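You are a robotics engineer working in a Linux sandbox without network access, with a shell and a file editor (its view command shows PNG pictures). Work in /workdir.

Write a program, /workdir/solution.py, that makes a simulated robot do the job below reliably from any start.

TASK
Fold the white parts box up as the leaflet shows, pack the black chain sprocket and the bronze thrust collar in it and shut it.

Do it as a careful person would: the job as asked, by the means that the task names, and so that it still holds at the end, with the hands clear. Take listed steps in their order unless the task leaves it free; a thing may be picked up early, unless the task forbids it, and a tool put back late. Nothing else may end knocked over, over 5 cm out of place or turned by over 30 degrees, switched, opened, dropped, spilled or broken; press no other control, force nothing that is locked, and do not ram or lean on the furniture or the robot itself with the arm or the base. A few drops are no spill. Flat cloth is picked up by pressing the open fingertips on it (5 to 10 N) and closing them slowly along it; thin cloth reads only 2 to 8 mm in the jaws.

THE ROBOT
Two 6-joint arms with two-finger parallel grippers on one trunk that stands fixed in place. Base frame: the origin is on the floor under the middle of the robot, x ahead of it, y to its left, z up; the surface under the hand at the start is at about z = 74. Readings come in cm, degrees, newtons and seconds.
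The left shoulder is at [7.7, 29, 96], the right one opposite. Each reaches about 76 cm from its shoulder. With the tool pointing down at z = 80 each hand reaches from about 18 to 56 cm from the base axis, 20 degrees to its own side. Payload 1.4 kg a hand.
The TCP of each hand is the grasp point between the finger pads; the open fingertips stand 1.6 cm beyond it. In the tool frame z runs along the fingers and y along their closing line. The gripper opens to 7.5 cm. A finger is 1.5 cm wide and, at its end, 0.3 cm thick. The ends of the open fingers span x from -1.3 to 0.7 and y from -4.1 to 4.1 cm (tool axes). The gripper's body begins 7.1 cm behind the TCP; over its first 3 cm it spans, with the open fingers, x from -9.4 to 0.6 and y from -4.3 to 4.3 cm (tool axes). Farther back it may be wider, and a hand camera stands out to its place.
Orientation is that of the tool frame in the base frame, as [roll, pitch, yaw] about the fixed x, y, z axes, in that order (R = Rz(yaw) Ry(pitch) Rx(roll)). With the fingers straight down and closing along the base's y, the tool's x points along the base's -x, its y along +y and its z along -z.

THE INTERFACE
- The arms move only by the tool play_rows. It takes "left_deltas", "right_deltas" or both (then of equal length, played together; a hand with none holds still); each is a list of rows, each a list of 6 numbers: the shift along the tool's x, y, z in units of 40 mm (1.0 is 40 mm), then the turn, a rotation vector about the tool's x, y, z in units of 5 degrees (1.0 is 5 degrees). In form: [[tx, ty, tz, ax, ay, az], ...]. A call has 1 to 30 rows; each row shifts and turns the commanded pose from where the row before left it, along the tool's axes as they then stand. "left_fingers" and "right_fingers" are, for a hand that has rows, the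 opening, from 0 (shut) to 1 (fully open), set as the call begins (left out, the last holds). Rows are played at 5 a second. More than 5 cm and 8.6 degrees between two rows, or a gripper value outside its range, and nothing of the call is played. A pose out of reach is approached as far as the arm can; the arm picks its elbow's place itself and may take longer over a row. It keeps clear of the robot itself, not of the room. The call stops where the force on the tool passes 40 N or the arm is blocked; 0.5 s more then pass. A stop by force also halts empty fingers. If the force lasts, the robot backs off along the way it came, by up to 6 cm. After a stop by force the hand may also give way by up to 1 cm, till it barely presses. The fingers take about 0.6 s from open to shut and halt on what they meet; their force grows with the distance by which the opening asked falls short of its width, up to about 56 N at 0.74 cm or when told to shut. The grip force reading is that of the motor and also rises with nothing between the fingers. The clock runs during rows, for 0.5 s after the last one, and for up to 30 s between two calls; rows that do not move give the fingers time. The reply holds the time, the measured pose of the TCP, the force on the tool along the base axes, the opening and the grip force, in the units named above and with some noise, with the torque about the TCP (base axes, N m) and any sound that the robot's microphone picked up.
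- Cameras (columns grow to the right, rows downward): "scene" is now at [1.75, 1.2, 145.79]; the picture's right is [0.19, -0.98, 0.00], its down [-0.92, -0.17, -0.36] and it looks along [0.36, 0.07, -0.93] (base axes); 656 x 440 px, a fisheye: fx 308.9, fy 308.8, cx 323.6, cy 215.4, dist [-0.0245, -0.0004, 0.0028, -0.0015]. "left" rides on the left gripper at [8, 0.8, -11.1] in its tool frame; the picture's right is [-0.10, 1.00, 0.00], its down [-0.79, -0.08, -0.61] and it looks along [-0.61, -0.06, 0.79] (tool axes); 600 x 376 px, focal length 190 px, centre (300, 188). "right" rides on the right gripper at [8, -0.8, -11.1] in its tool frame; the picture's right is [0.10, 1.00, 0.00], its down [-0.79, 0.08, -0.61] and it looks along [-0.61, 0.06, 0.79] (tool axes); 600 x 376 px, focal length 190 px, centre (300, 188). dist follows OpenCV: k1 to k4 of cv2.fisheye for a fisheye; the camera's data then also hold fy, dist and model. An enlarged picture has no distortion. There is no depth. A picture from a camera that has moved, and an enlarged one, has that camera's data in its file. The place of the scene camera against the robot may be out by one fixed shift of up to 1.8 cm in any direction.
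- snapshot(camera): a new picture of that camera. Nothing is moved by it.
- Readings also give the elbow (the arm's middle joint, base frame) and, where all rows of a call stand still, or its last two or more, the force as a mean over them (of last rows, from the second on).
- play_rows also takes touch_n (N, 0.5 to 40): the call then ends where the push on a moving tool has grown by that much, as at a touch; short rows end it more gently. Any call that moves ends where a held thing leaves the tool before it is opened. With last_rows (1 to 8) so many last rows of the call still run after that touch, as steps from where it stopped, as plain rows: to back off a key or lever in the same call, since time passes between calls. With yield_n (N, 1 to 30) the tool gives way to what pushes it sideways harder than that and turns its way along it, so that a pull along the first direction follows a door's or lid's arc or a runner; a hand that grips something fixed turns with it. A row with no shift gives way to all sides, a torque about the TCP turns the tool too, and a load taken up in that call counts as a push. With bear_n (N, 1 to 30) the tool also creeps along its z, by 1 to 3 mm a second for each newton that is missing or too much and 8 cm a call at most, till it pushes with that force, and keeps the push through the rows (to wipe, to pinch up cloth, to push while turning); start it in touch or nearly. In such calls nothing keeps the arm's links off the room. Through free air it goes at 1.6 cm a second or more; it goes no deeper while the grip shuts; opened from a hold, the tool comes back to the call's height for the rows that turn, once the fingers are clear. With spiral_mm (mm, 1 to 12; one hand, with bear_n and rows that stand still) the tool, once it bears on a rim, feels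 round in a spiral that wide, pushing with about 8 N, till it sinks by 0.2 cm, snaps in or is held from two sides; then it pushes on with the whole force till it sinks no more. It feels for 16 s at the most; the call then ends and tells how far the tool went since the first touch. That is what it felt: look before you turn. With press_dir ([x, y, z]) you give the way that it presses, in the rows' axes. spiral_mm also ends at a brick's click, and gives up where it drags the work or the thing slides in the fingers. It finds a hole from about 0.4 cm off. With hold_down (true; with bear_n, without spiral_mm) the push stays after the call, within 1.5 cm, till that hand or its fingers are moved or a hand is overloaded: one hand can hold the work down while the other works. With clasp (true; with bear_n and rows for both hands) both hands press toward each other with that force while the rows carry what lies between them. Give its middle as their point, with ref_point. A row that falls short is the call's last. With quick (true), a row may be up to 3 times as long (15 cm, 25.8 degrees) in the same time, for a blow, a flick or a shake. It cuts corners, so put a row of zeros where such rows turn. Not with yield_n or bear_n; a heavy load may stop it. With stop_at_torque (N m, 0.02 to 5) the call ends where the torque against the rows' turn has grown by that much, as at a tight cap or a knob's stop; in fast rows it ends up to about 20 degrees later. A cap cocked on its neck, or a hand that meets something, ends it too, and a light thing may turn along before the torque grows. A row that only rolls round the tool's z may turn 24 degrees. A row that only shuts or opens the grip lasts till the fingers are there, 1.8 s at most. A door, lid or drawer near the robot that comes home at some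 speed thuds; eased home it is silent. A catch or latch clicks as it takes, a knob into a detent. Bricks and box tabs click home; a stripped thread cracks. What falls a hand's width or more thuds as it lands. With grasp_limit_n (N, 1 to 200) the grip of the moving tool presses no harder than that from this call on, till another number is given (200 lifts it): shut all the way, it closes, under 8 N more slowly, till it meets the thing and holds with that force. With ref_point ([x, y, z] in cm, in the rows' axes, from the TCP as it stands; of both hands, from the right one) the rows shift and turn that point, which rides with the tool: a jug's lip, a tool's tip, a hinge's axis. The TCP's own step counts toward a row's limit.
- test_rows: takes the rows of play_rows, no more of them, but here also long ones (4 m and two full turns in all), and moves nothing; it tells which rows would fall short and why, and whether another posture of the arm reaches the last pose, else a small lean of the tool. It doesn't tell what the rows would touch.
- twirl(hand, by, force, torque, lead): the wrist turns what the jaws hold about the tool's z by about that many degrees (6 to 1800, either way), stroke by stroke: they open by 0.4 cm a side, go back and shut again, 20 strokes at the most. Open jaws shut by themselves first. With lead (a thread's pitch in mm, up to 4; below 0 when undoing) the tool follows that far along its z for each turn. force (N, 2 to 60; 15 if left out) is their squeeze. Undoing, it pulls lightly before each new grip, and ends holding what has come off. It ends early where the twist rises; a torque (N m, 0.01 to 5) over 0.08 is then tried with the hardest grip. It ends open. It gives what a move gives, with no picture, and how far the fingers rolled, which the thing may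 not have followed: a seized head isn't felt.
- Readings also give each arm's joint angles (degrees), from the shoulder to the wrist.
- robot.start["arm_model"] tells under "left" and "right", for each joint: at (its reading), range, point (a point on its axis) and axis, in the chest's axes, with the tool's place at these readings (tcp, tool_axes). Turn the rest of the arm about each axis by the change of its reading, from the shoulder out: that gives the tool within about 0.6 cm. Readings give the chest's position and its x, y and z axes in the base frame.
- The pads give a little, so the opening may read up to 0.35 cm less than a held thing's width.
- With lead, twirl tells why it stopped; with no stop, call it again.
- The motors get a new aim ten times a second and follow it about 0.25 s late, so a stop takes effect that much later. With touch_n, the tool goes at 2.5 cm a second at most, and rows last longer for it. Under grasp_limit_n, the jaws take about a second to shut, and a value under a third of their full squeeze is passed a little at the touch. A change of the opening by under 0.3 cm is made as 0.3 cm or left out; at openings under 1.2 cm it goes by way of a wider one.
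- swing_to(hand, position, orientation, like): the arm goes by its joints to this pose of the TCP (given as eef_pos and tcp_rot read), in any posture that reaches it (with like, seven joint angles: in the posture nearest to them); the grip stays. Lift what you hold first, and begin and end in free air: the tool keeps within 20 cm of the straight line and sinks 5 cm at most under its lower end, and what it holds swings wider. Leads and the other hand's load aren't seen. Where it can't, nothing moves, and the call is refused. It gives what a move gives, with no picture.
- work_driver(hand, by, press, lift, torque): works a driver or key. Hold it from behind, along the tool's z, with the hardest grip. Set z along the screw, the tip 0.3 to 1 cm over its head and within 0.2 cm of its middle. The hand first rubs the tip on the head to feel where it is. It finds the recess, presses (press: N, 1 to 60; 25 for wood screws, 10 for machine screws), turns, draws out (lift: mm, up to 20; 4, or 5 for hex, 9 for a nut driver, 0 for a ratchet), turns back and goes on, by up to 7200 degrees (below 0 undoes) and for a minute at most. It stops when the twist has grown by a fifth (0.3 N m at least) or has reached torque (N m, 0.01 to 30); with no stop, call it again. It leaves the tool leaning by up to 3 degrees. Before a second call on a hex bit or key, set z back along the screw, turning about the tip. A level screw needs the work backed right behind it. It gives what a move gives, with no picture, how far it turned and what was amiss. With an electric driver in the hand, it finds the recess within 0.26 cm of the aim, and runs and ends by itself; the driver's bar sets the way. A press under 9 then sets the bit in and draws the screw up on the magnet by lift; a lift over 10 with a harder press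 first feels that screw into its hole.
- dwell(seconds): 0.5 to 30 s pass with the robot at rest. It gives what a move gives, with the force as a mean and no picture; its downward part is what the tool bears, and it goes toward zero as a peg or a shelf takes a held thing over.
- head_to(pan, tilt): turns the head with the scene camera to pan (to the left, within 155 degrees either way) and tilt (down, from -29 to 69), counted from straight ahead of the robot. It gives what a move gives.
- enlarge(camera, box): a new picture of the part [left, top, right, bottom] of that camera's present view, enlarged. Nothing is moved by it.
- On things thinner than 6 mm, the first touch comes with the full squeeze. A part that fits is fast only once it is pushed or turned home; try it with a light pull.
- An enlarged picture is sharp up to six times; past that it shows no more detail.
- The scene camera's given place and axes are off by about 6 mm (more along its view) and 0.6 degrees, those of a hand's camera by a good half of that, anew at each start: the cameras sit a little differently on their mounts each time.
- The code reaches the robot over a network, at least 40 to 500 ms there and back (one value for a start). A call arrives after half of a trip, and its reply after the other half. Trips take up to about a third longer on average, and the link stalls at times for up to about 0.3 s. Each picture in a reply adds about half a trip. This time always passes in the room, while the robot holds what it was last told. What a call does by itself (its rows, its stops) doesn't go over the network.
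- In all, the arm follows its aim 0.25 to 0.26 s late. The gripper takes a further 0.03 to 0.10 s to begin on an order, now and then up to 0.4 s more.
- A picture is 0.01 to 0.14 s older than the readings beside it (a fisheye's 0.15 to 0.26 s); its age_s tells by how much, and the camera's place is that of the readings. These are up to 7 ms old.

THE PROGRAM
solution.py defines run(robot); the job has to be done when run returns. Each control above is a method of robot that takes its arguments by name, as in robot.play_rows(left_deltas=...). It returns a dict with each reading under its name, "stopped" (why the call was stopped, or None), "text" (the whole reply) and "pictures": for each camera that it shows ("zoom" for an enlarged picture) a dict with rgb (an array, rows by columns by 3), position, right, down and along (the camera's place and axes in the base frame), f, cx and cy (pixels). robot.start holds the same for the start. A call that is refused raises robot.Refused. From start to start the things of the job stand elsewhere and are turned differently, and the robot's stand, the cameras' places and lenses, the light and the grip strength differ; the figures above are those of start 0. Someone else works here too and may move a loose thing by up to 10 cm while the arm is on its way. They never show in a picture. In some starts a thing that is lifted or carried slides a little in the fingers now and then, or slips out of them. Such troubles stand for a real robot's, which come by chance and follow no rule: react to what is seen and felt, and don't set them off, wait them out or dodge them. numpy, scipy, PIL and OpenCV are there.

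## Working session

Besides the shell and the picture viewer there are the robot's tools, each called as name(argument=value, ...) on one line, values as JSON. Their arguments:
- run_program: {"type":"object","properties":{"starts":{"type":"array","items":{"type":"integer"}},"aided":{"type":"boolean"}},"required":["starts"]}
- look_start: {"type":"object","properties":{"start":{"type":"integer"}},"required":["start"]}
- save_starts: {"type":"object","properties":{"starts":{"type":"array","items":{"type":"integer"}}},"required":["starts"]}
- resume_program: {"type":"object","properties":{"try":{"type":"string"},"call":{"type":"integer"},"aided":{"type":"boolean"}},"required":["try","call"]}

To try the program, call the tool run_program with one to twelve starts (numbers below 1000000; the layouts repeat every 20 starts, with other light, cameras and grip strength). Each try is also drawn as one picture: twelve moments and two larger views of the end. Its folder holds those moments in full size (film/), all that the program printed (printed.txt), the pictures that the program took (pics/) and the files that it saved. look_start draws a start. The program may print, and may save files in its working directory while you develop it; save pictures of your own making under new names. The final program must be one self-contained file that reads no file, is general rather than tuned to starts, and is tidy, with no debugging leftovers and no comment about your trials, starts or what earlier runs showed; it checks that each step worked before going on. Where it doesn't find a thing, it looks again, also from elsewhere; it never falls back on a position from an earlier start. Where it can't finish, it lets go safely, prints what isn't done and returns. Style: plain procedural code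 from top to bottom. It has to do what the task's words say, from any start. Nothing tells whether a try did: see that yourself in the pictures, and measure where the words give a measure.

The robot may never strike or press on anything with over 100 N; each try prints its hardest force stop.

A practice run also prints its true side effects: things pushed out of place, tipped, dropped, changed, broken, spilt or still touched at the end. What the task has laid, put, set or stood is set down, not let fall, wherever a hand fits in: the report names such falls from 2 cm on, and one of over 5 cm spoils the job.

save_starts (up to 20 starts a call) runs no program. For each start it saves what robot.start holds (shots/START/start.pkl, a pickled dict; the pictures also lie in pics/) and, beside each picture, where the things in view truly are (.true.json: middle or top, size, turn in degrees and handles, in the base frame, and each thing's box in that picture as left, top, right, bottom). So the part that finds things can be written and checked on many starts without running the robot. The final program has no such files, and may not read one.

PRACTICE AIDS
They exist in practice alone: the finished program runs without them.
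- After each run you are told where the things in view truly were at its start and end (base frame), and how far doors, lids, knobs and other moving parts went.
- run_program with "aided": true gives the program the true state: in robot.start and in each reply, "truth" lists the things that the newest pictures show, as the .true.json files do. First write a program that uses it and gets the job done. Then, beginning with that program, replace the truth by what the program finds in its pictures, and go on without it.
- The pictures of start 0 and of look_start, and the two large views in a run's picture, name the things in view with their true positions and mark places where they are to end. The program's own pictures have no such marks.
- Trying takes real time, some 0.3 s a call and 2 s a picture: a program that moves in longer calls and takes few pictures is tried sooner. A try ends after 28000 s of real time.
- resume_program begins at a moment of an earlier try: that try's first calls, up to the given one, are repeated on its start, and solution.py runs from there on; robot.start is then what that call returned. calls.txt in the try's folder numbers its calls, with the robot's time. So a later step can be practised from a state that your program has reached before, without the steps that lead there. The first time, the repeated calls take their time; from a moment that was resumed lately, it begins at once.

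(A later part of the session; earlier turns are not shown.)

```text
truly, at the end (base frame, cm): white parts box middle [36.8, 2.3, 74.1], turned -6.0 degrees; black chain sprocket middle [34.3, 2.0, 75.1], turned -37.0 degrees; white parts box inside top [36.8, 2.4, 74.3], turned -6.0 degrees; bronze thrust collar middle [40.0, -1.3, 75.1], turned -39.0 degrees; white parts box left back ear middle [32.9, 10.1, 76.8], turned to 89.5 degrees (shut 90.0, open 0.0); white parts box back wall middle [37.6, 10.0, 76.9], turned to 87.9 degrees (shut 90.0, open 0.0); white parts box wall top middle [36.0, -5.0, 79.7], turned to 84.8 degrees (shut 90.0, open 0.0); white parts box right back ear middle [42.2, 9.1, 76.9], turned to 89.5 degrees (shut 90.0, open 0.0); white parts box front wall middle [36.0, -5.4, 76.9], turned to 89.5 degrees (shut 90.0, open 0.0); white parts box inner wall middle [36.0, -4.7, 77.0], turned to 94.4 degrees (shut 90.0, open 0.0); white parts box left lid wing middle [29.7, 3.5, 77.2], turned to 90.3 degrees (shut 90.0, open 0.0); white parts box lid flap middle [36.1, -4.2, 76.7], turned to 85.0 degrees (shut 90.0, open 0.0); white parts box left side middle [29.2, 3.1, 76.9], turned to 91.2 degrees (shut 90.0, open 0.0); white parts box lid middle [36.8, 3.0, 79.3], turned to 94.8 degrees (shut 90.0, open 0.0); white parts box right lid wing middle [43.9, 2.0, 77.2], turned to 91.0 degrees (shut 90.0, open 0.0)
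truly, parts that move: white parts box left side turns from 90 (shut) to 0 (open) degrees: -0 at the start, -0 to 133.3 on the way, 91.2 at the end; white parts box left front ear turns from 90 (shut) to 0 (open) degrees: -0 at the start, -0 to 146.1 on the way, 89.6 at the end; white parts box left back ear turns from 90 (shut) to 0 (open) degrees: 0 at the start, 0 to 150.1 on the way, 89.5 at the end; white parts box front wall turns from 90 (shut) to 0 (open) degrees: -0 at the start, -0.1 to 90.5 on the way, 89.5 at the end; white parts box wall top turns from 90 (shut) to 0 (open) degrees: -0 at the start, -0.3 to 86.2 on the way, 84.8 at the end; white parts box back wall turns from 90 (shut) to 0 (open) degrees: -0 at the start, -3.1 to 90.5 on the way, 87.9 at the end; white parts box inner wall turns from 90 (shut) to 0 (open) degrees: -0 at the start, -0 to 126.9 on the way, 94.4 at the end; white parts box right side turns from 90 (shut) to 0 (open) degrees: -0 at the start, -0 to 128.3 on the way, 90.2 at the end
1180 #583 end front=90 top=85 inner=94 back=88 lid=95 flap=85 s-=91 w-=90 e-+=90 w+=91 e++=90 B[36.8, 2.3, 74.1],-6,0
real 1391

start 101: the program ran to its end; ended at 1221 s after 603 calls; force stops 1, the hardest at 40 N; side effects: none; picture: runs/098_start101/film.png
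truly, at the start (base frame, cm): white parts box middle [43.1, 10.2, 74.1], turned 0.0 degrees; black chain sprocket middle [53.2, -16.7, 74.8], turned -79.0 degrees; white parts box inside top [43.1, 10.4, 74.3], turned 0.0 degrees; bronze thrust collar middle [38.2, -13.7, 74.8], turned 54.0 degrees; white parts box left back ear middle [32.8, 20.5, 74.1], turned to 0.0 degrees (shut 90.0, open 0.0); white parts box back wall middle [43.2, 20.7, 74.1], turned to -0.0 degrees (shut 90.0, open 0.0); white parts box left side middle [32.7, 10.3, 74.1], turned to -0.0 degrees (shut 90.0, open 0.0); white parts box left lid wing middle [33.9, 30.9, 74.1], turned to 0.0 degrees (shut 90.0, open 0.0); white parts box lid middle [43.2, 30.6, 74.1], turned to 0.0 degrees (shut 90.0, open 0.0); white parts box right back ear middle [53.6, 20.4, 74.1], turned to 0.0 degrees (shut 90.0, open 0.0); white parts box left front ear middle [32.7, 0.0, 74.1], turned to -0.0 degrees (shut 90.0, open 0.0); white parts box right side middle [53.5, 10.2, 74.1], turned to -0.0 degrees (shut 90.0, open 0.0); white parts box front wall middle [43.1, -0.2, 74.1], turned to -0.0 degrees (shut 90.0, open 0.0); white parts box right lid wing middle [52.5, 30.8, 74.1], turned to 0.0 degrees (shut 90.0, open 0.0); white parts box wall top middle [43.1, -3.3, 74.1], turned to -0.0 degrees (shut 90.0, open 0.0); white parts box lid flap middle [43.2, 40.0, 74.1], turned to 0.0 degrees (shut 90.0, open 0.0)
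truly, at the end (base frame, cm): white parts box middle [38.5, 1.1, 74.1], turned -8.0 degrees; black chain sprocket middle [35.5, 1.0, 75.1], turned -15.0 degrees; white parts box inside top [38.5, 1.2, 74.3], turned -8.0 degrees; bronze thrust collar middle [40.9, -2.3, 75.1], turned 112.0 degrees; white parts box left back ear middle [34.8, 9.0, 76.9], turned to 89.5 degrees (shut 90.0, open 0.0); white parts box back wall middle [39.5, 8.8, 76.9], turned to 87.8 degrees (shut 90.0, open 0.0); white parts box wall top middle [37.5, -6.2, 79.7], turned to 79.3 degrees (shut 90.0, open 0.0); white parts box front wall middle [37.4, -6.5, 76.9], turned to 89.6 degrees (shut 90.0, open 0.0); white parts box inner wall middle [37.5, -5.8, 77.1], turned to 99.8 degrees (shut 90.0, open 0.0); white parts box right back ear middle [44.1, 7.7, 76.9], turned to 89.5 degrees (shut 90.0, open 0.0); white parts box lid flap middle [37.6, -5.4, 76.9], turned to 85.7 degrees (shut 90.0, open 0.0); white parts box left lid wing middle [31.4, 2.5, 77.3], turned to 89.8 degrees (shut 90.0, open 0.0); white parts box left side middle [30.9, 2.1, 76.9], turned to 89.6 degrees (shut 90.0, open 0.0); white parts box lid middle [38.6, 1.8, 79.4], turned to 94.1 degrees (shut 90.0, open 0.0)
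truly, parts that move: white parts box left back ear turns from 90 (shut) to 0 (open) degrees: 0 at the start, 0 to 150.6 on the way, 89.5 at the end; white parts box back wall turns from 90 (shut) to 0 (open) degrees: -0 at the start, -3.3 to 90.5 on the way, 87.8 at the end; white parts box left side turns from 90 (shut) to 0 (open) degrees: -0 at the start, -0 to 127.4 on the way, 89.6 at the end; white parts box left lid wing turns from 90 (shut) to 0 (open) degrees: 0 at the start, 0 to 154.4 on the way, 89.8 at the end; white parts box lid turns from 90 (shut) to 0 (open) degrees: 0 at the start, -0.2 to 94.1 on the way, 94.1 at the end; white parts box right back ear turns from 90 (shut) to 0 (open) degrees: 0 at the start, -2.8 to 146.9 on the way, 89.5 at the end; white parts box left front ear turns from 90 (shut) to 0 (open) degrees: -0 at the start, -0 to 145.7 on the way, 89.6 at the end; white parts box right side turns from 90 (shut) to 0 (open) degrees: -0 at the start, -0 to 135.9 on the way, 89.6 at the end
1221 #603 end front=90 top=79 inner=100 back=88 lid=94 flap=86 s-=90 w-=90 e-+=90 e++=90 B[38.5, 1.1, 74.1],-8,0
real 1494

start 103: the program ran to its end; ended at 1436 s after 622 calls; force stops 2, the hardest at 40 N; side effects: none; picture: runs/098_start103/film.png
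truly, at the start (base frame, cm): white parts box middle [38.8, 12.5, 74.1], turned 9.0 degrees; black chain sprocket middle [24.8, -1.0, 74.8], turned -110.0 degrees; white parts box inside top [38.7, 12.7, 74.3], turned 9.0 degrees; bronze thrust collar middle [42.0, -20.7, 74.8], turned -63.0 degrees; white parts box left side middle [28.5, 10.8, 74.1], turned to -0.0 degrees (shut 90.0, open 0.0); white parts box left back ear middle [26.8, 20.9, 74.1], turned to 0.0 degrees (shut 90.0, open 0.0); white parts box back wall middle [37.1, 22.8, 74.1], turned to -0.0 degrees (shut 90.0, open 0.0); white parts box left front ear middle [30.2, 0.7, 74.1], turned to -0.0 degrees (shut 90.0, open 0.0); white parts box inner wall middle [41.5, -3.8, 74.1], turned to -0.0 degrees (shut 90.0, open 0.0); white parts box left lid wing middle [26.2, 31.4, 74.1], turned to 0.0 degrees (shut 90.0, open 0.0); white parts box wall top middle [41.0, -0.8, 74.1], turned to -0.0 degrees (shut 90.0, open 0.0); white parts box front wall middle [40.5, 2.2, 74.1], turned to -0.0 degrees (shut 90.0, open 0.0); white parts box lid middle [35.4, 32.6, 74.1], turned to 0.0 degrees (shut 90.0, open 0.0); white parts box right side middle [49.0, 14.2, 74.1], turned to -0.0 degrees (shut 90.0, open 0.0); white parts box right back ear middle [47.3, 24.3, 74.1], turned to 0.0 degrees (shut 90.0, open 0.0); white parts box right front ear middle [50.7, 4.1, 74.1], turned to -0.0 degrees (shut 90.0, open 0.0)
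truly, at the end (base frame, cm): white parts box middle [39.6, -0.4, 74.1], turned -2.0 degrees; black chain sprocket middle [36.9, -0.4, 75.1], turned -82.0 degrees; white parts box inside top [39.6, -0.2, 74.3], turned -2.0 degrees; bronze thrust collar middle [42.4, -3.4, 75.1], turned -36.0 degrees; white parts box wall top middle [39.3, -7.7, 79.7], turned to 83.7 degrees (shut 90.0, open 0.0); white parts box left back ear middle [35.1, 7.2, 76.9], turned to 89.5 degrees (shut 90.0, open 0.0); white parts box front wall middle [39.3, -8.0, 76.9], turned to 89.5 degrees (shut 90.0, open 0.0); white parts box back wall middle [39.9, 7.4, 76.9], turned to 87.9 degrees (shut 90.0, open 0.0); white parts box inner wall middle [39.3, -7.3, 77.0], turned to 95.5 degrees (shut 90.0, open 0.0); white parts box lid flap middle [39.3, -6.9, 76.7], turned to 85.0 degrees (shut 90.0, open 0.0); white parts box right back ear middle [44.6, 6.8, 76.9], turned to 89.6 degrees (shut 90.0, open 0.0); white parts box left lid wing middle [32.4, 0.4, 77.2], turned to 89.8 degrees (shut 90.0, open 0.0); white parts box left side middle [31.9, -0.1, 76.9], turned to 89.9 degrees (shut 90.0, open 0.0); white parts box lid middle [39.6, 0.4, 79.3], turned to 94.8 degrees (shut 90.0, open 0.0)
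truly, parts that move: white parts box left side turns from 90 (shut) to 0 (open) degrees: -0 at the start, -0 to 128.9 on the way, 89.9 at the end; white parts box left back ear turns from 90 (shut) to 0 (open) degrees: 0 at the start, 0 to 150.6 on the way, 89.5 at the end; white parts box back wall turns from 90 (shut) to 0 (open) degrees: -0 at the start, -2.3 to 90.5 on the way, 87.9 at the end; white parts box left front ear turns from 90 (shut) to 0 (open) degrees: -0 at the start, -0 to 146.6 on the way, 89.6 at the end; white parts box inner wall turns from 90 (shut) to 0 (open) degrees: -0 at the start, -0 to 120.9 on the way, 95.5 at the end; white parts box left lid wing turns from 90 (shut) to 0 (open) degrees: 0 at the start, 0 to 154.3 on the way, 89.8 at the end; white parts box wall top turns from 90 (shut) to 0 (open) degrees: -0 at the start, -0.3 to 85 on the way, 83.7 at the end; white parts box front wall turns from 90 (shut) to 0 (open) degrees: -0 at the start, -0.1 to 90.5 on the way, 89.5 at the end
the left hand stopped short: stopped in row 2 (left hand): the force on the tool passed its limit at 40 N (the readings are from after the stop); the commanded pose is now the measured one; trying again
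1435 #622 end front=90 top=84 inner=96 back=88 lid=95 flap=85 s-=90 w-=90 e-+=90 e++=90 B[39.6, -0.4, 74.1],-2,0
real 1605

start 106: the program ran to its end; ended at 1209 s after 604 calls; force stops 0; side effects: none; picture: runs/098_start106/film.png
truly, at the start (base frame, cm): white parts box middle [39.1, 4.6, 74.1], turned 0.0 degrees; black chain sprocket middle [34.1, -24.8, 74.8], turned -45.0 degrees; white parts box inside top [39.1, 4.8, 74.3], turned 0.0 degrees; bronze thrust collar middle [52.1, -18.4, 74.8], turned 160.0 degrees; white parts box left side middle [28.7, 4.6, 74.1], turned to -0.0 degrees (shut 90.0, open 0.0); white parts box left back ear middle [28.7, 14.9, 74.1], turned to 0.0 degrees (shut 90.0, open 0.0); white parts box back wall middle [39.1, 15.0, 74.1], turned to -0.0 degrees (shut 90.0, open 0.0); white parts box left front ear middle [28.7, -5.6, 74.1], turned to -0.0 degrees (shut 90.0, open 0.0); white parts box front wall middle [39.1, -5.8, 74.1], turned to -0.0 degrees (shut 90.0, open 0.0); white parts box left lid wing middle [29.9, 25.3, 74.1], turned to 0.0 degrees (shut 90.0, open 0.0); white parts box lid middle [39.2, 24.9, 74.1], turned to 0.0 degrees (shut 90.0, open 0.0); white parts box right side middle [49.5, 4.6, 74.1], turned to -0.0 degrees (shut 90.0, open 0.0); white parts box right back ear middle [49.5, 14.8, 74.1], turned to 0.0 degrees (shut 90.0, open 0.0); white parts box wall top middle [39.1, -8.9, 74.1], turned to -0.0 degrees (shut 90.0, open 0.0); white parts box inner wall middle [39.1, -12.0, 74.1], turned to -0.0 degrees (shut 90.0, open 0.0); white parts box right front ear middle [49.5, -5.7, 74.1], turned to -0.0 degrees (shut 90.0, open 0.0)
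truly, at the end (base frame, cm): white parts box middle [38.9, 2.0, 74.1], turned -5.0 degrees; black chain sprocket middle [35.8, 2.0, 75.1], turned 29.0 degrees; white parts box inside top [38.9, 2.2, 74.3], turned -5.0 degrees; bronze thrust collar middle [41.7, -0.8, 75.1], turned -120.0 degrees; white parts box left back ear middle [34.9, 9.7, 76.9], turned to 89.8 degrees (shut 90.0, open 0.0); white parts box back wall middle [39.6, 9.7, 76.9], turned to 87.9 degrees (shut 90.0, open 0.0); white parts box wall top middle [38.2, -5.3, 79.7], turned to 79.5 degrees (shut 90.0, open 0.0); white parts box right back ear middle [44.3, 8.9, 76.9], turned to 89.5 degrees (shut 90.0, open 0.0); white parts box left front ear middle [33.5, -4.9, 76.9], turned to 89.6 degrees (shut 90.0, open 0.0); white parts box front wall middle [38.2, -5.7, 76.9], turned to 89.6 degrees (shut 90.0, open 0.0); white parts box left lid wing middle [31.8, 3.1, 77.2], turned to 89.4 degrees (shut 90.0, open 0.0); white parts box inner wall middle [38.3, -5.0, 77.1], turned to 99.6 degrees (shut 90.0, open 0.0); white parts box left side middle [31.3, 2.7, 76.9], turned to 89.7 degrees (shut 90.0, open 0.0); white parts box lid middle [39.0, 2.7, 79.3], turned to 94.8 degrees (shut 90.0, open 0.0); white parts box lid flap middle [38.3, -4.5, 76.7], turned to 85.0 degrees (shut 90.0, open 0.0); box leaflet middle [64.4, 18.3, 87.3], turned -83.0 degrees
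truly, parts that move: white parts box left side turns from 90 (shut) to 0 (open) degrees: -0 at the start, -0 to 129 on the way, 89.7 at the end; white parts box left back ear turns from 90 (shut) to 0 (open) degrees: 0 at the start, 0 to 150.5 on the way, 89.8 at the end; white parts box back wall turns from 90 (shut) to 0 (open) degrees: -0 at the start, -3.5 to 90.5 on the way, 87.9 at the end; white parts box left front ear turns from 90 (shut) to 0 (open) degrees: -0 at the start, -0 to 146.2 on the way, 89.6 at the end; white parts box front wall turns from 90 (shut) to 0 (open) degrees: -0 at the start, -0.1 to 90.5 on the way, 89.6 at the end; white parts box left lid wing turns from 90 (shut) to 0 (open) degrees: 0 at the start, 0 to 154.3 on the way, 89.4 at the end; white parts box lid turns from 90 (shut) to 0 (open) degrees: 0 at the start, -0.3 to 94.8 on the way, 94.8 at the end; white parts box right side turns from 90 (shut) to 0 (open) degrees: -0 at the start, -0 to 133.8 on the way, 89.9 at the end
a part isn't where it was; trying again
1209 #604 end front=90 top=80 inner=100 back=88 lid=95 flap=85 s-=90 w-=89 e--=90 e-+=90 e++=90 B[38.9, 2.0, 74.1],-5,0
real 1449

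start 107: the program ran to its end; ended at 1203 s after 599 calls; force stops 1, the hardest at 40 N; side effects: none; picture: runs/098_start107/film.png
truly, at the start (base frame, cm): white parts box middle [43.4, 20.4, 74.1], turned 14.0 degrees; black chain sprocket middle [38.4, -17.7, 74.8], turned -134.0 degrees; white parts box inside top [43.4, 20.6, 74.3], turned 14.0 degrees; bronze thrust collar middle [50.3, -17.9, 74.8], turned -113.0 degrees; white parts box lid flap middle [36.4, 49.4, 74.1], turned to 0.0 degrees (shut 90.0, open 0.0); white parts box lid middle [38.6, 40.2, 74.1], turned to 0.0 degrees (shut 90.0, open 0.0); white parts box left lid wing middle [29.5, 38.3, 74.1], turned to 0.0 degrees (shut 90.0, open 0.0); white parts box right lid wing middle [47.6, 42.7, 74.1], turned to 0.0 degrees (shut 90.0, open 0.0); white parts box back wall middle [40.9, 30.6, 74.1], turned to -0.0 degrees (shut 90.0, open 0.0); white parts box left back ear middle [30.9, 28.0, 74.1], turned to 0.0 degrees (shut 90.0, open 0.0); white parts box right back ear middle [51.1, 32.9, 74.1], turned to 0.0 degrees (shut 90.0, open 0.0); white parts box left side middle [33.3, 18.0, 74.1], turned to -0.0 degrees (shut 90.0, open 0.0); white parts box right side middle [53.5, 22.9, 74.1], turned to -0.0 degrees (shut 90.0, open 0.0)
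truly, at the end (base frame, cm): white parts box middle [37.5, -1.7, 74.1], turned -7.0 degrees; black chain sprocket middle [34.6, -1.9, 75.1], turned -71.0 degrees; white parts box inside top [37.5, -1.5, 74.3], turned -7.0 degrees; bronze thrust collar middle [40.1, -5.2, 75.1], turned -87.0 degrees; white parts box wall top middle [36.6, -9.0, 79.7], turned to 90.1 degrees (shut 90.0, open 0.0); white parts box front wall middle [36.5, -9.3, 76.9], turned to 89.5 degrees (shut 90.0, open 0.0); white parts box inner wall middle [36.6, -8.6, 76.9], turned to 89.2 degrees (shut 90.0, open 0.0); white parts box lid flap middle [36.7, -8.1, 76.9], turned to 85.7 degrees (shut 90.0, open 0.0); white parts box left back ear middle [33.7, 6.2, 76.9], turned to 89.5 degrees (shut 90.0, open 0.0); white parts box back wall middle [38.4, 6.0, 76.9], turned to 87.8 degrees (shut 90.0, open 0.0); white parts box right back ear middle [43.1, 5.0, 76.9], turned to 89.5 degrees (shut 90.0, open 0.0); white parts box lid middle [37.6, -1.0, 79.4], turned to 94.1 degrees (shut 90.0, open 0.0); white parts box left side middle [29.9, -0.7, 76.9], turned to 90.0 degrees (shut 90.0, open 0.0); white parts box left lid wing middle [30.3, -0.3, 77.3], turned to 88.4 degrees (shut 90.0, open 0.0); white parts box right side middle [45.1, -2.6, 76.9], turned to 89.6 degrees (shut 90.0, open 0.0)
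truly, parts that move: white parts box lid flap turns from 90 (shut) to 0 (open) degrees: 0 at the start, 0 to 112 on the way, 85.7 at the end; white parts box lid turns from 90 (shut) to 0 (open) degrees: 0 at the start, -0.4 to 94.1 on the way, 94.1 at the end; white parts box left lid wing turns from 90 (shut) to 0 (open) degrees: 0 at the start, 0 to 152 on the way, 88.4 at the end; white parts box right lid wing turns from 90 (shut) to 0 (open) degrees: 0 at the start, 0 to 157.6 on the way, 91.3 at the end; white parts box back wall turns from 90 (shut) to 0 (open) degrees: -0 at the start, -2.7 to 90.5 on the way, 87.8 at the end; white parts box left back ear turns from 90 (shut) to 0 (open) degrees: 0 at the start, -0.1 to 150.5 on the way, 89.5 at the end; white parts box right back ear turns from 90 (shut) to 0 (open) degrees: 0 at the start, 0 to 146.7 on the way, 89.5 at the end; white parts box left side turns from 90 (shut) to 0 (open) degrees: -0 at the start, -0 to 134.2 on the way, 90 at the end
1203 #599 end front=90 top=90 inner=89 back=88 lid=94 flap=86 s-=90 w-=88 e-+=90 s+=90 e++=90 B[37.5, -1.7, 74.1],-7,0
real 1431

start 108: the program ran to its end; ended at 1284 s after 612 calls; force stops 0; side effects: none; picture: runs/098_start108/film.png
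truly, at the start (base frame, cm): white parts box middle [30.0, 4.0, 74.1], turned 19.0 degrees; black chain sprocket middle [55.1, -3.4, 74.8], turned -4.0 degrees; white parts box inside top [29.9, 4.1, 74.3], turned 19.0 degrees; bronze thrust collar middle [24.6, -20.1, 74.8], turned 82.0 degrees; white parts box back wall middle [26.6, 13.8, 74.1], turned to -0.0 degrees (shut 90.0, open 0.0); white parts box right back ear middle [36.5, 17.0, 74.1], turned to 0.0 degrees (shut 90.0, open 0.0); white parts box right side middle [39.8, 7.3, 74.1], turned to -0.0 degrees (shut 90.0, open 0.0); white parts box inner wall middle [35.4, -11.7, 74.1], turned to -0.0 degrees (shut 90.0, open 0.0); white parts box wall top middle [34.4, -8.8, 74.1], turned to -0.0 degrees (shut 90.0, open 0.0); white parts box lid middle [23.4, 23.2, 74.1], turned to -0.0 degrees (shut 90.0, open 0.0); white parts box left back ear middle [16.8, 10.3, 74.1], turned to 0.0 degrees (shut 90.0, open 0.0); white parts box right lid wing middle [32.1, 26.5, 74.1], turned to 0.0 degrees (shut 90.0, open 0.0); white parts box left side middle [20.1, 0.6, 74.1], turned to -0.0 degrees (shut 90.0, open 0.0); white parts box front wall middle [33.4, -5.9, 74.1], turned to -0.0 degrees (shut 90.0, open 0.0); white parts box right front ear middle [43.1, -2.4, 74.1], turned to -0.0 degrees (shut 90.0, open 0.0); white parts box left front ear middle [23.5, -9.1, 74.1], turned to -0.0 degrees (shut 90.0, open 0.0)
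truly, at the end (base frame, cm): white parts box middle [40.5, -0.2, 74.1], turned -1.0 degrees; black chain sprocket middle [38.0, -0.2, 75.1], turned 54.0 degrees; white parts box inside top [40.5, 0.0, 74.3], turned -1.0 degrees; bronze thrust collar middle [43.1, -3.1, 75.1], turned 143.0 degrees; white parts box wall top middle [40.4, -7.5, 79.7], turned to 85.1 degrees (shut 90.0, open 0.0); box leaflet middle [60.8, 28.9, 87.3], turned -82.0 degrees; white parts box left back ear middle [35.9, 7.2, 76.9], turned to 89.5 degrees (shut 90.0, open 0.0); white parts box front wall middle [40.4, -7.9, 76.9], turned to 89.5 degrees (shut 90.0, open 0.0); white parts box inner wall middle [40.4, -7.2, 77.0], turned to 94.1 degrees (shut 90.0, open 0.0); white parts box back wall middle [40.6, 7.6, 76.9], turned to 87.8 degrees (shut 90.0, open 0.0); white parts box lid flap middle [40.4, -6.7, 76.8], turned to 85.4 degrees (shut 90.0, open 0.0); white parts box right back ear middle [45.3, 7.1, 76.9], turned to 89.6 degrees (shut 90.0, open 0.0); white parts box left side middle [32.9, -0.1, 76.9], turned to 90.5 degrees (shut 90.0, open 0.0); white parts box left lid wing middle [33.2, 0.4, 77.3], turned to 88.2 degrees (shut 90.0, open 0.0); white parts box lid middle [40.5, 0.5, 79.4], turned to 94.4 degrees (shut 90.0, open 0.0)
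truly, parts that move: white parts box back wall turns from 90 (shut) to 0 (open) degrees: -0 at the start, -3.8 to 90.5 on the way, 87.8 at the end; white parts box right back ear turns from 90 (shut) to 0 (open) degrees: 0 at the start, -0.3 to 151.4 on the way, 89.6 at the end; white parts box right side turns from 90 (shut) to 0 (open) degrees: -0 at the start, -0 to 134.3 on the way, 89.7 at the end; white parts box inner wall turns from 90 (shut) to 0 (open) degrees: -0 at the start, -0 to 122.6 on the way, 94.1 at the end; white parts box wall top turns from 90 (shut) to 0 (open) degrees: -0 at the start, -0.2 to 86.6 on the way, 85.1 at the end; white parts box lid turns from 90 (shut) to 0 (open) degrees: -0 at the start, -0.3 to 94.4 on the way, 94.4 at the end; white parts box left back ear turns from 90 (shut) to 0 (open) degrees: 0 at the start, 0 to 151.2 on the way, 89.5 at the end; white parts box right lid wing turns from 90 (shut) to 0 (open) degrees: 0 at the start, 0 to 158.5 on the way, 91.7 at the end
1283 #612 end front=90 top=85 inner=94 back=88 lid=94 flap=85 s-=90 w-=88 e-+=90 e++=90 B[40.5, -0.2, 74.1],-1,0
real 1538

start 109: the program ran to its end; ended at 1230 s after 666 calls; force stops 1, the hardest at 40 N; side effects: none; picture: runs/098_start109/film.png
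truly, at the start (base frame, cm): white parts box middle [32.4, 17.6, 74.1], turned 30.0 degrees; black chain sprocket middle [61.4, -4.3, 74.8], turned 59.0 degrees; white parts box inside top [32.4, 17.7, 74.3], turned 30.0 degrees; bronze thrust collar middle [49.8, -3.9, 74.8], turned 116.0 degrees; white parts box right back ear middle [36.2, 31.7, 74.1], turned to 0.0 degrees (shut 90.0, open 0.0); white parts box right side middle [41.4, 22.8, 74.1], turned to -0.0 degrees (shut 90.0, open 0.0); white parts box back wall middle [27.2, 26.6, 74.1], turned to -0.0 degrees (shut 90.0, open 0.0); white parts box right lid wing middle [30.0, 40.1, 74.1], turned to 0.0 degrees (shut 90.0, open 0.0); white parts box lid middle [22.1, 35.1, 74.1], turned to -0.0 degrees (shut 90.0, open 0.0); white parts box right front ear middle [46.6, 14.0, 74.1], turned to -0.0 degrees (shut 90.0, open 0.0); white parts box front wall middle [37.7, 8.6, 74.1], turned to -0.0 degrees (shut 90.0, open 0.0); white parts box left back ear middle [18.3, 21.1, 74.1], turned to 0.0 degrees (shut 90.0, open 0.0); white parts box left side middle [23.5, 12.3, 74.1], turned to -0.0 degrees (shut 90.0, open 0.0); white parts box wall top middle [39.3, 5.9, 74.1], turned to -0.0 degrees (shut 90.0, open 0.0); white parts box inner wall middle [40.8, 3.3, 74.1], turned to -0.0 degrees (shut 90.0, open 0.0); white parts box left front ear middle [28.7, 3.5, 74.1], turned to -0.0 degrees (shut 90.0, open 0.0)
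truly, at the end (base frame, cm): white parts box middle [37.0, 5.1, 74.1], turned -4.0 degrees; black chain sprocket middle [34.2, 5.2, 75.1], turned 75.0 degrees; white parts box inside top [37.0, 5.3, 74.3], turned -4.0 degrees; bronze thrust collar middle [39.7, 2.4, 75.1], turned 168.0 degrees; white parts box left back ear middle [32.9, 12.8, 76.8], turned to 89.5 degrees (shut 90.0, open 0.0); white parts box back wall middle [37.6, 12.9, 76.9], turned to 87.7 degrees (shut 90.0, open 0.0); white parts box right back ear middle [42.3, 12.1, 76.9], turned to 89.5 degrees (shut 90.0, open 0.0); white parts box left lid wing middle [29.8, 6.1, 77.5], turned to 89.2 degrees (shut 90.0, open 0.0); white parts box lid middle [37.1, 5.8, 79.6], turned to 92.6 degrees (shut 90.0, open 0.0); white parts box left side middle [29.4, 5.7, 76.9], turned to 91.2 degrees (shut 90.0, open 0.0); white parts box wall top middle [36.5, -2.2, 79.7], turned to 86.8 degrees (shut 90.0, open 0.0); white parts box front wall middle [36.4, -2.6, 76.9], turned to 89.5 degrees (shut 90.0, open 0.0); white parts box right lid wing middle [44.2, 5.0, 77.5], turned to 90.2 degrees (shut 90.0, open 0.0); white parts box inner wall middle [36.5, -1.8, 77.0], turned to 92.5 degrees (shut 90.0, open 0.0); white parts box lid flap middle [36.5, -1.4, 77.3], turned to 87.1 degrees (shut 90.0, open 0.0); white parts box right side middle [44.7, 4.5, 76.9], turned to 89.3 degrees (shut 90.0, open 0.0)
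truly, parts that move: white parts box right back ear turns from 90 (shut) to 0 (open) degrees: 0 at the start, 0 to 149.6 on the way, 89.5 at the end; white parts box right side turns from 90 (shut) to 0 (open) degrees: -0 at the start, -0 to 127.2 on the way, 89.3 at the end; white parts box back wall turns from 90 (shut) to 0 (open) degrees: -0 at the start, -1.3 to 90.5 on the way, 87.7 at the end; white parts box right lid wing turns from 90 (shut) to 0 (open) degrees: 0 at the start, 0 to 155.6 on the way, 90.2 at the end; white parts box lid turns from 90 (shut) to 0 (open) degrees: -0 at the start, -0.3 to 92.6 on the way, 92.6 at the end; white parts box right front ear turns from 90 (shut) to 0 (open) degrees: -0 at the start, -0 to 144.4 on the way, 89.6 at the end; white parts box front wall turns from 90 (shut) to 0 (open) degrees: -0 at the start, -0.2 to 90.6 on the way, 89.5 at the end; white parts box left back ear turns from 90 (shut) to 0 (open) degrees: 0 at the start, 0 to 149.9 on the way, 89.5 at the end
the tabs haven't clicked; trying again
1230 #666 end front=90 top=87 inner=92 back=88 lid=93 flap=87 s-=91 w-=89 e-+=90 s+=89 w+=90 e++=90 B[37.0, 5.1, 74.1],-4,0
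real 1528
```

```bash
cd /workdir; for s in 62 57 39 103 106 109; do echo "--- $s"; grep -n "PRINT\|STOP" runs/098_start$s/trace.txt | cut -c1-200; done; for s in 64 101 107; do echo "--- $s"; grep -n "STOP" runs/098_start$s/trace.txt | cut -c1-160; done; cat tr.sh
```

```text
--- 62
35:#38 convey:4 r [-11.2 -48.3   2.5] d [0. 0. 0.] F [-2.  0. -0.] op 0.07 g 0 STOP tip [ 39.6 -31.6  76.5] est [[60.3, -10.1], [41.9, -18.0]] bla[61.0, -10.1, 74.8]t0 bro[40.2, -24.5, 74.8]t0
36:PRINT #38 the right hand stopped short: stopped in row 7 (right hand): the held thing left the tool; the commanded pose is now the measured one; trying again
529:PRINT #502 the part isn't in the fingers; trying again
615:PRINT #594 the lid isn't seen over the box; trying again
665:PRINT #641 1307 #641 end front=90 top=86 inner=93 back=88 lid=95 flap=85 s-=91 w-=93 e-+=90 w+=93 B[37.0, 2.2, 74.1],-8,0
666:PRINT #641 real 1538
--- 57
57:PRINT #61 the part isn't in the fingers; trying again
561:#531 convey:4 r [  1.7 -35.9   7.9] d [0. 0. 0.] F [ 0.  0. -4.] op 0.00 g 39 STOP tip [ 28.6 -32.8  81.9] est [[28.6, -32.8], [50.0, -27.0]] bla[31.5, -32.2, 74.8]t0 bro[52.5, -26.0, 74.8]t0
562:PRINT #531 the right hand stopped short: stopped in row 4 (right hand): the held thing left the tool; the commanded pose is now the measured one; trying again
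678:PRINT #650 1333 #650 end front=90 top=80 inner=99 back=88 lid=93 flap=86 s-=89 w-=89 e-+=90 e++=90 B[41.1, 0.7, 74.1],-11,0
679:PRINT #650 real 1552
--- 39
118:#117 prise:12 l [9.4 0.4 1.1] d [0. 0. 0.] F [-3.  0. -1.] op 5.24 g 0 STOP inner=22 s+=26 B[34.1, 17.0, 74.2],-3,0
131:#129 prise:12 l [9.5 0.4 1.1] d [0. 0. 0.] F [-1. -0.  0.] op 5.51 g 1 STOP inner=22 s+=29 B[33.7, 17.0, 74.1],-3,0
217:#207 pick_up:6 l [-10.1   0.    0.4] d [0. 0. 0.] F [-1. -1.  4.] op 4.96 g 3 STOP inner=22 s-=2 s+=79 B[36.8, 16.0, 74.1],23,0
657:PRINT #621 the part isn't in the fingers; trying again
778:PRINT #745 1448 #745 end front=90 top=89 inner=90 back=88 lid=95 flap=85 s-=90 w-=90 e-+=90 s+=90 w+=96 e++=90 B[37.7, 3.5, 74.1],-3,0
779:PRINT #745 real 1669
--- 103
159:#154 pick_up:6 l [-10.6   0.3   0.5] d [0. 0. 0.] F [-1. -1.  5.] op 5.00 g 6 STOP inner=21 s+=76 B[36.4, 15.1, 74.1],7,0
187:#180 unpin:1 l [-9.6  0.2  3.1] d [0. 0. 0.] F [ 0.  1. -0.] op 6.66 g 0 STOP inner=21 s-=36 s+=75 B[37.7, 15.3, 74.2],8,0
188:PRINT #180 the left hand stopped short: stopped in row 2 (left hand): the force on the tool passed its limit at 40 N (the readings are from after the stop); the commanded pose is now the measured 
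657:PRINT #622 1435 #622 end front=90 top=84 inner=96 back=88 lid=95 flap=85 s-=90 w-=90 e-+=90 e++=90 B[39.6, -0.4, 74.1],-2,0
658:PRINT #622 real 1605
--- 106
548:PRINT #517 a part isn't where it was; trying again
634:PRINT #604 1209 #604 end front=90 top=80 inner=100 back=88 lid=95 flap=85 s-=90 w-=89 e--=90 e-+=90 e++=90 B[38.9, 2.0, 74.1],-5,0
635:PRINT #604 real 1449
--- 109
123:#121 pick_up:6 l [9.8 0.1 0.3] d [0. 0. 0.] F [-0. -0.  3.] op 5.07 g 5 STOP inner=20 B[40.1, 25.2, 74.1],40,0
395:PRINT #372 the tabs haven't clicked; trying again
702:PRINT #666 1230 #666 end front=90 top=87 inner=92 back=88 lid=93 flap=87 s-=91 w-=89 e-+=90 s+=89 w+=90 e++=90 B[37.0, 5.1, 74.1],-4,0
703:PRINT #666 real 1528
--- 64
99:#99 pick_up:6 l [10.4 -0.1  0.3] d [0. 0. 0.] F [-1. -0.  2.] op 5.14 g 9 STOP inner=22 B[35.2, 18.6, 74.1],-13,0
125:#123 prise:12 l [9.1 0.1 1.1] d [0. 0. 0.] F [-4.  0. -0.] op 5.88 g 0 STOP inner=22 s+=25 B[33.5, 19.1, 74.2],-15,0
--- 101
170:#164 pick_up:6 l [-10.2   0.4   0.5] d [0. 0. 0.] F [-1. -0.  2.] op 5.45 g 0 STOP inner=21 s+=80 B[37.5, 14.5, 74.1],-5,0
--- 107
116:#115 prise:12 l [ 8.2 -0.4  1.9] d [0. 0. 0.] F [-1. -0.  4.] op 4.72 g 4 STOP inner=21 s+=56 B[34.8, 15.2, 74.1],4,0
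#!/bin/bash
# tr.sh RUN START FROM TO  : trace lines between call numbers
awk -v a=$3 -v b=$4 '{ if (match($0,/#[0-9]+/)) n=substr($0,RSTART+1,RLENGTH-1)+0; if (n>=a && n<=b) print }' runs/$(printf %03d $1)_start$2/trace.txt | sed 's/  */ /g; s/\[ /[/g; s/ \]/]/g; s/\. / /g; s/\.\]/]/g' | cut -c1-${5:-170}
```

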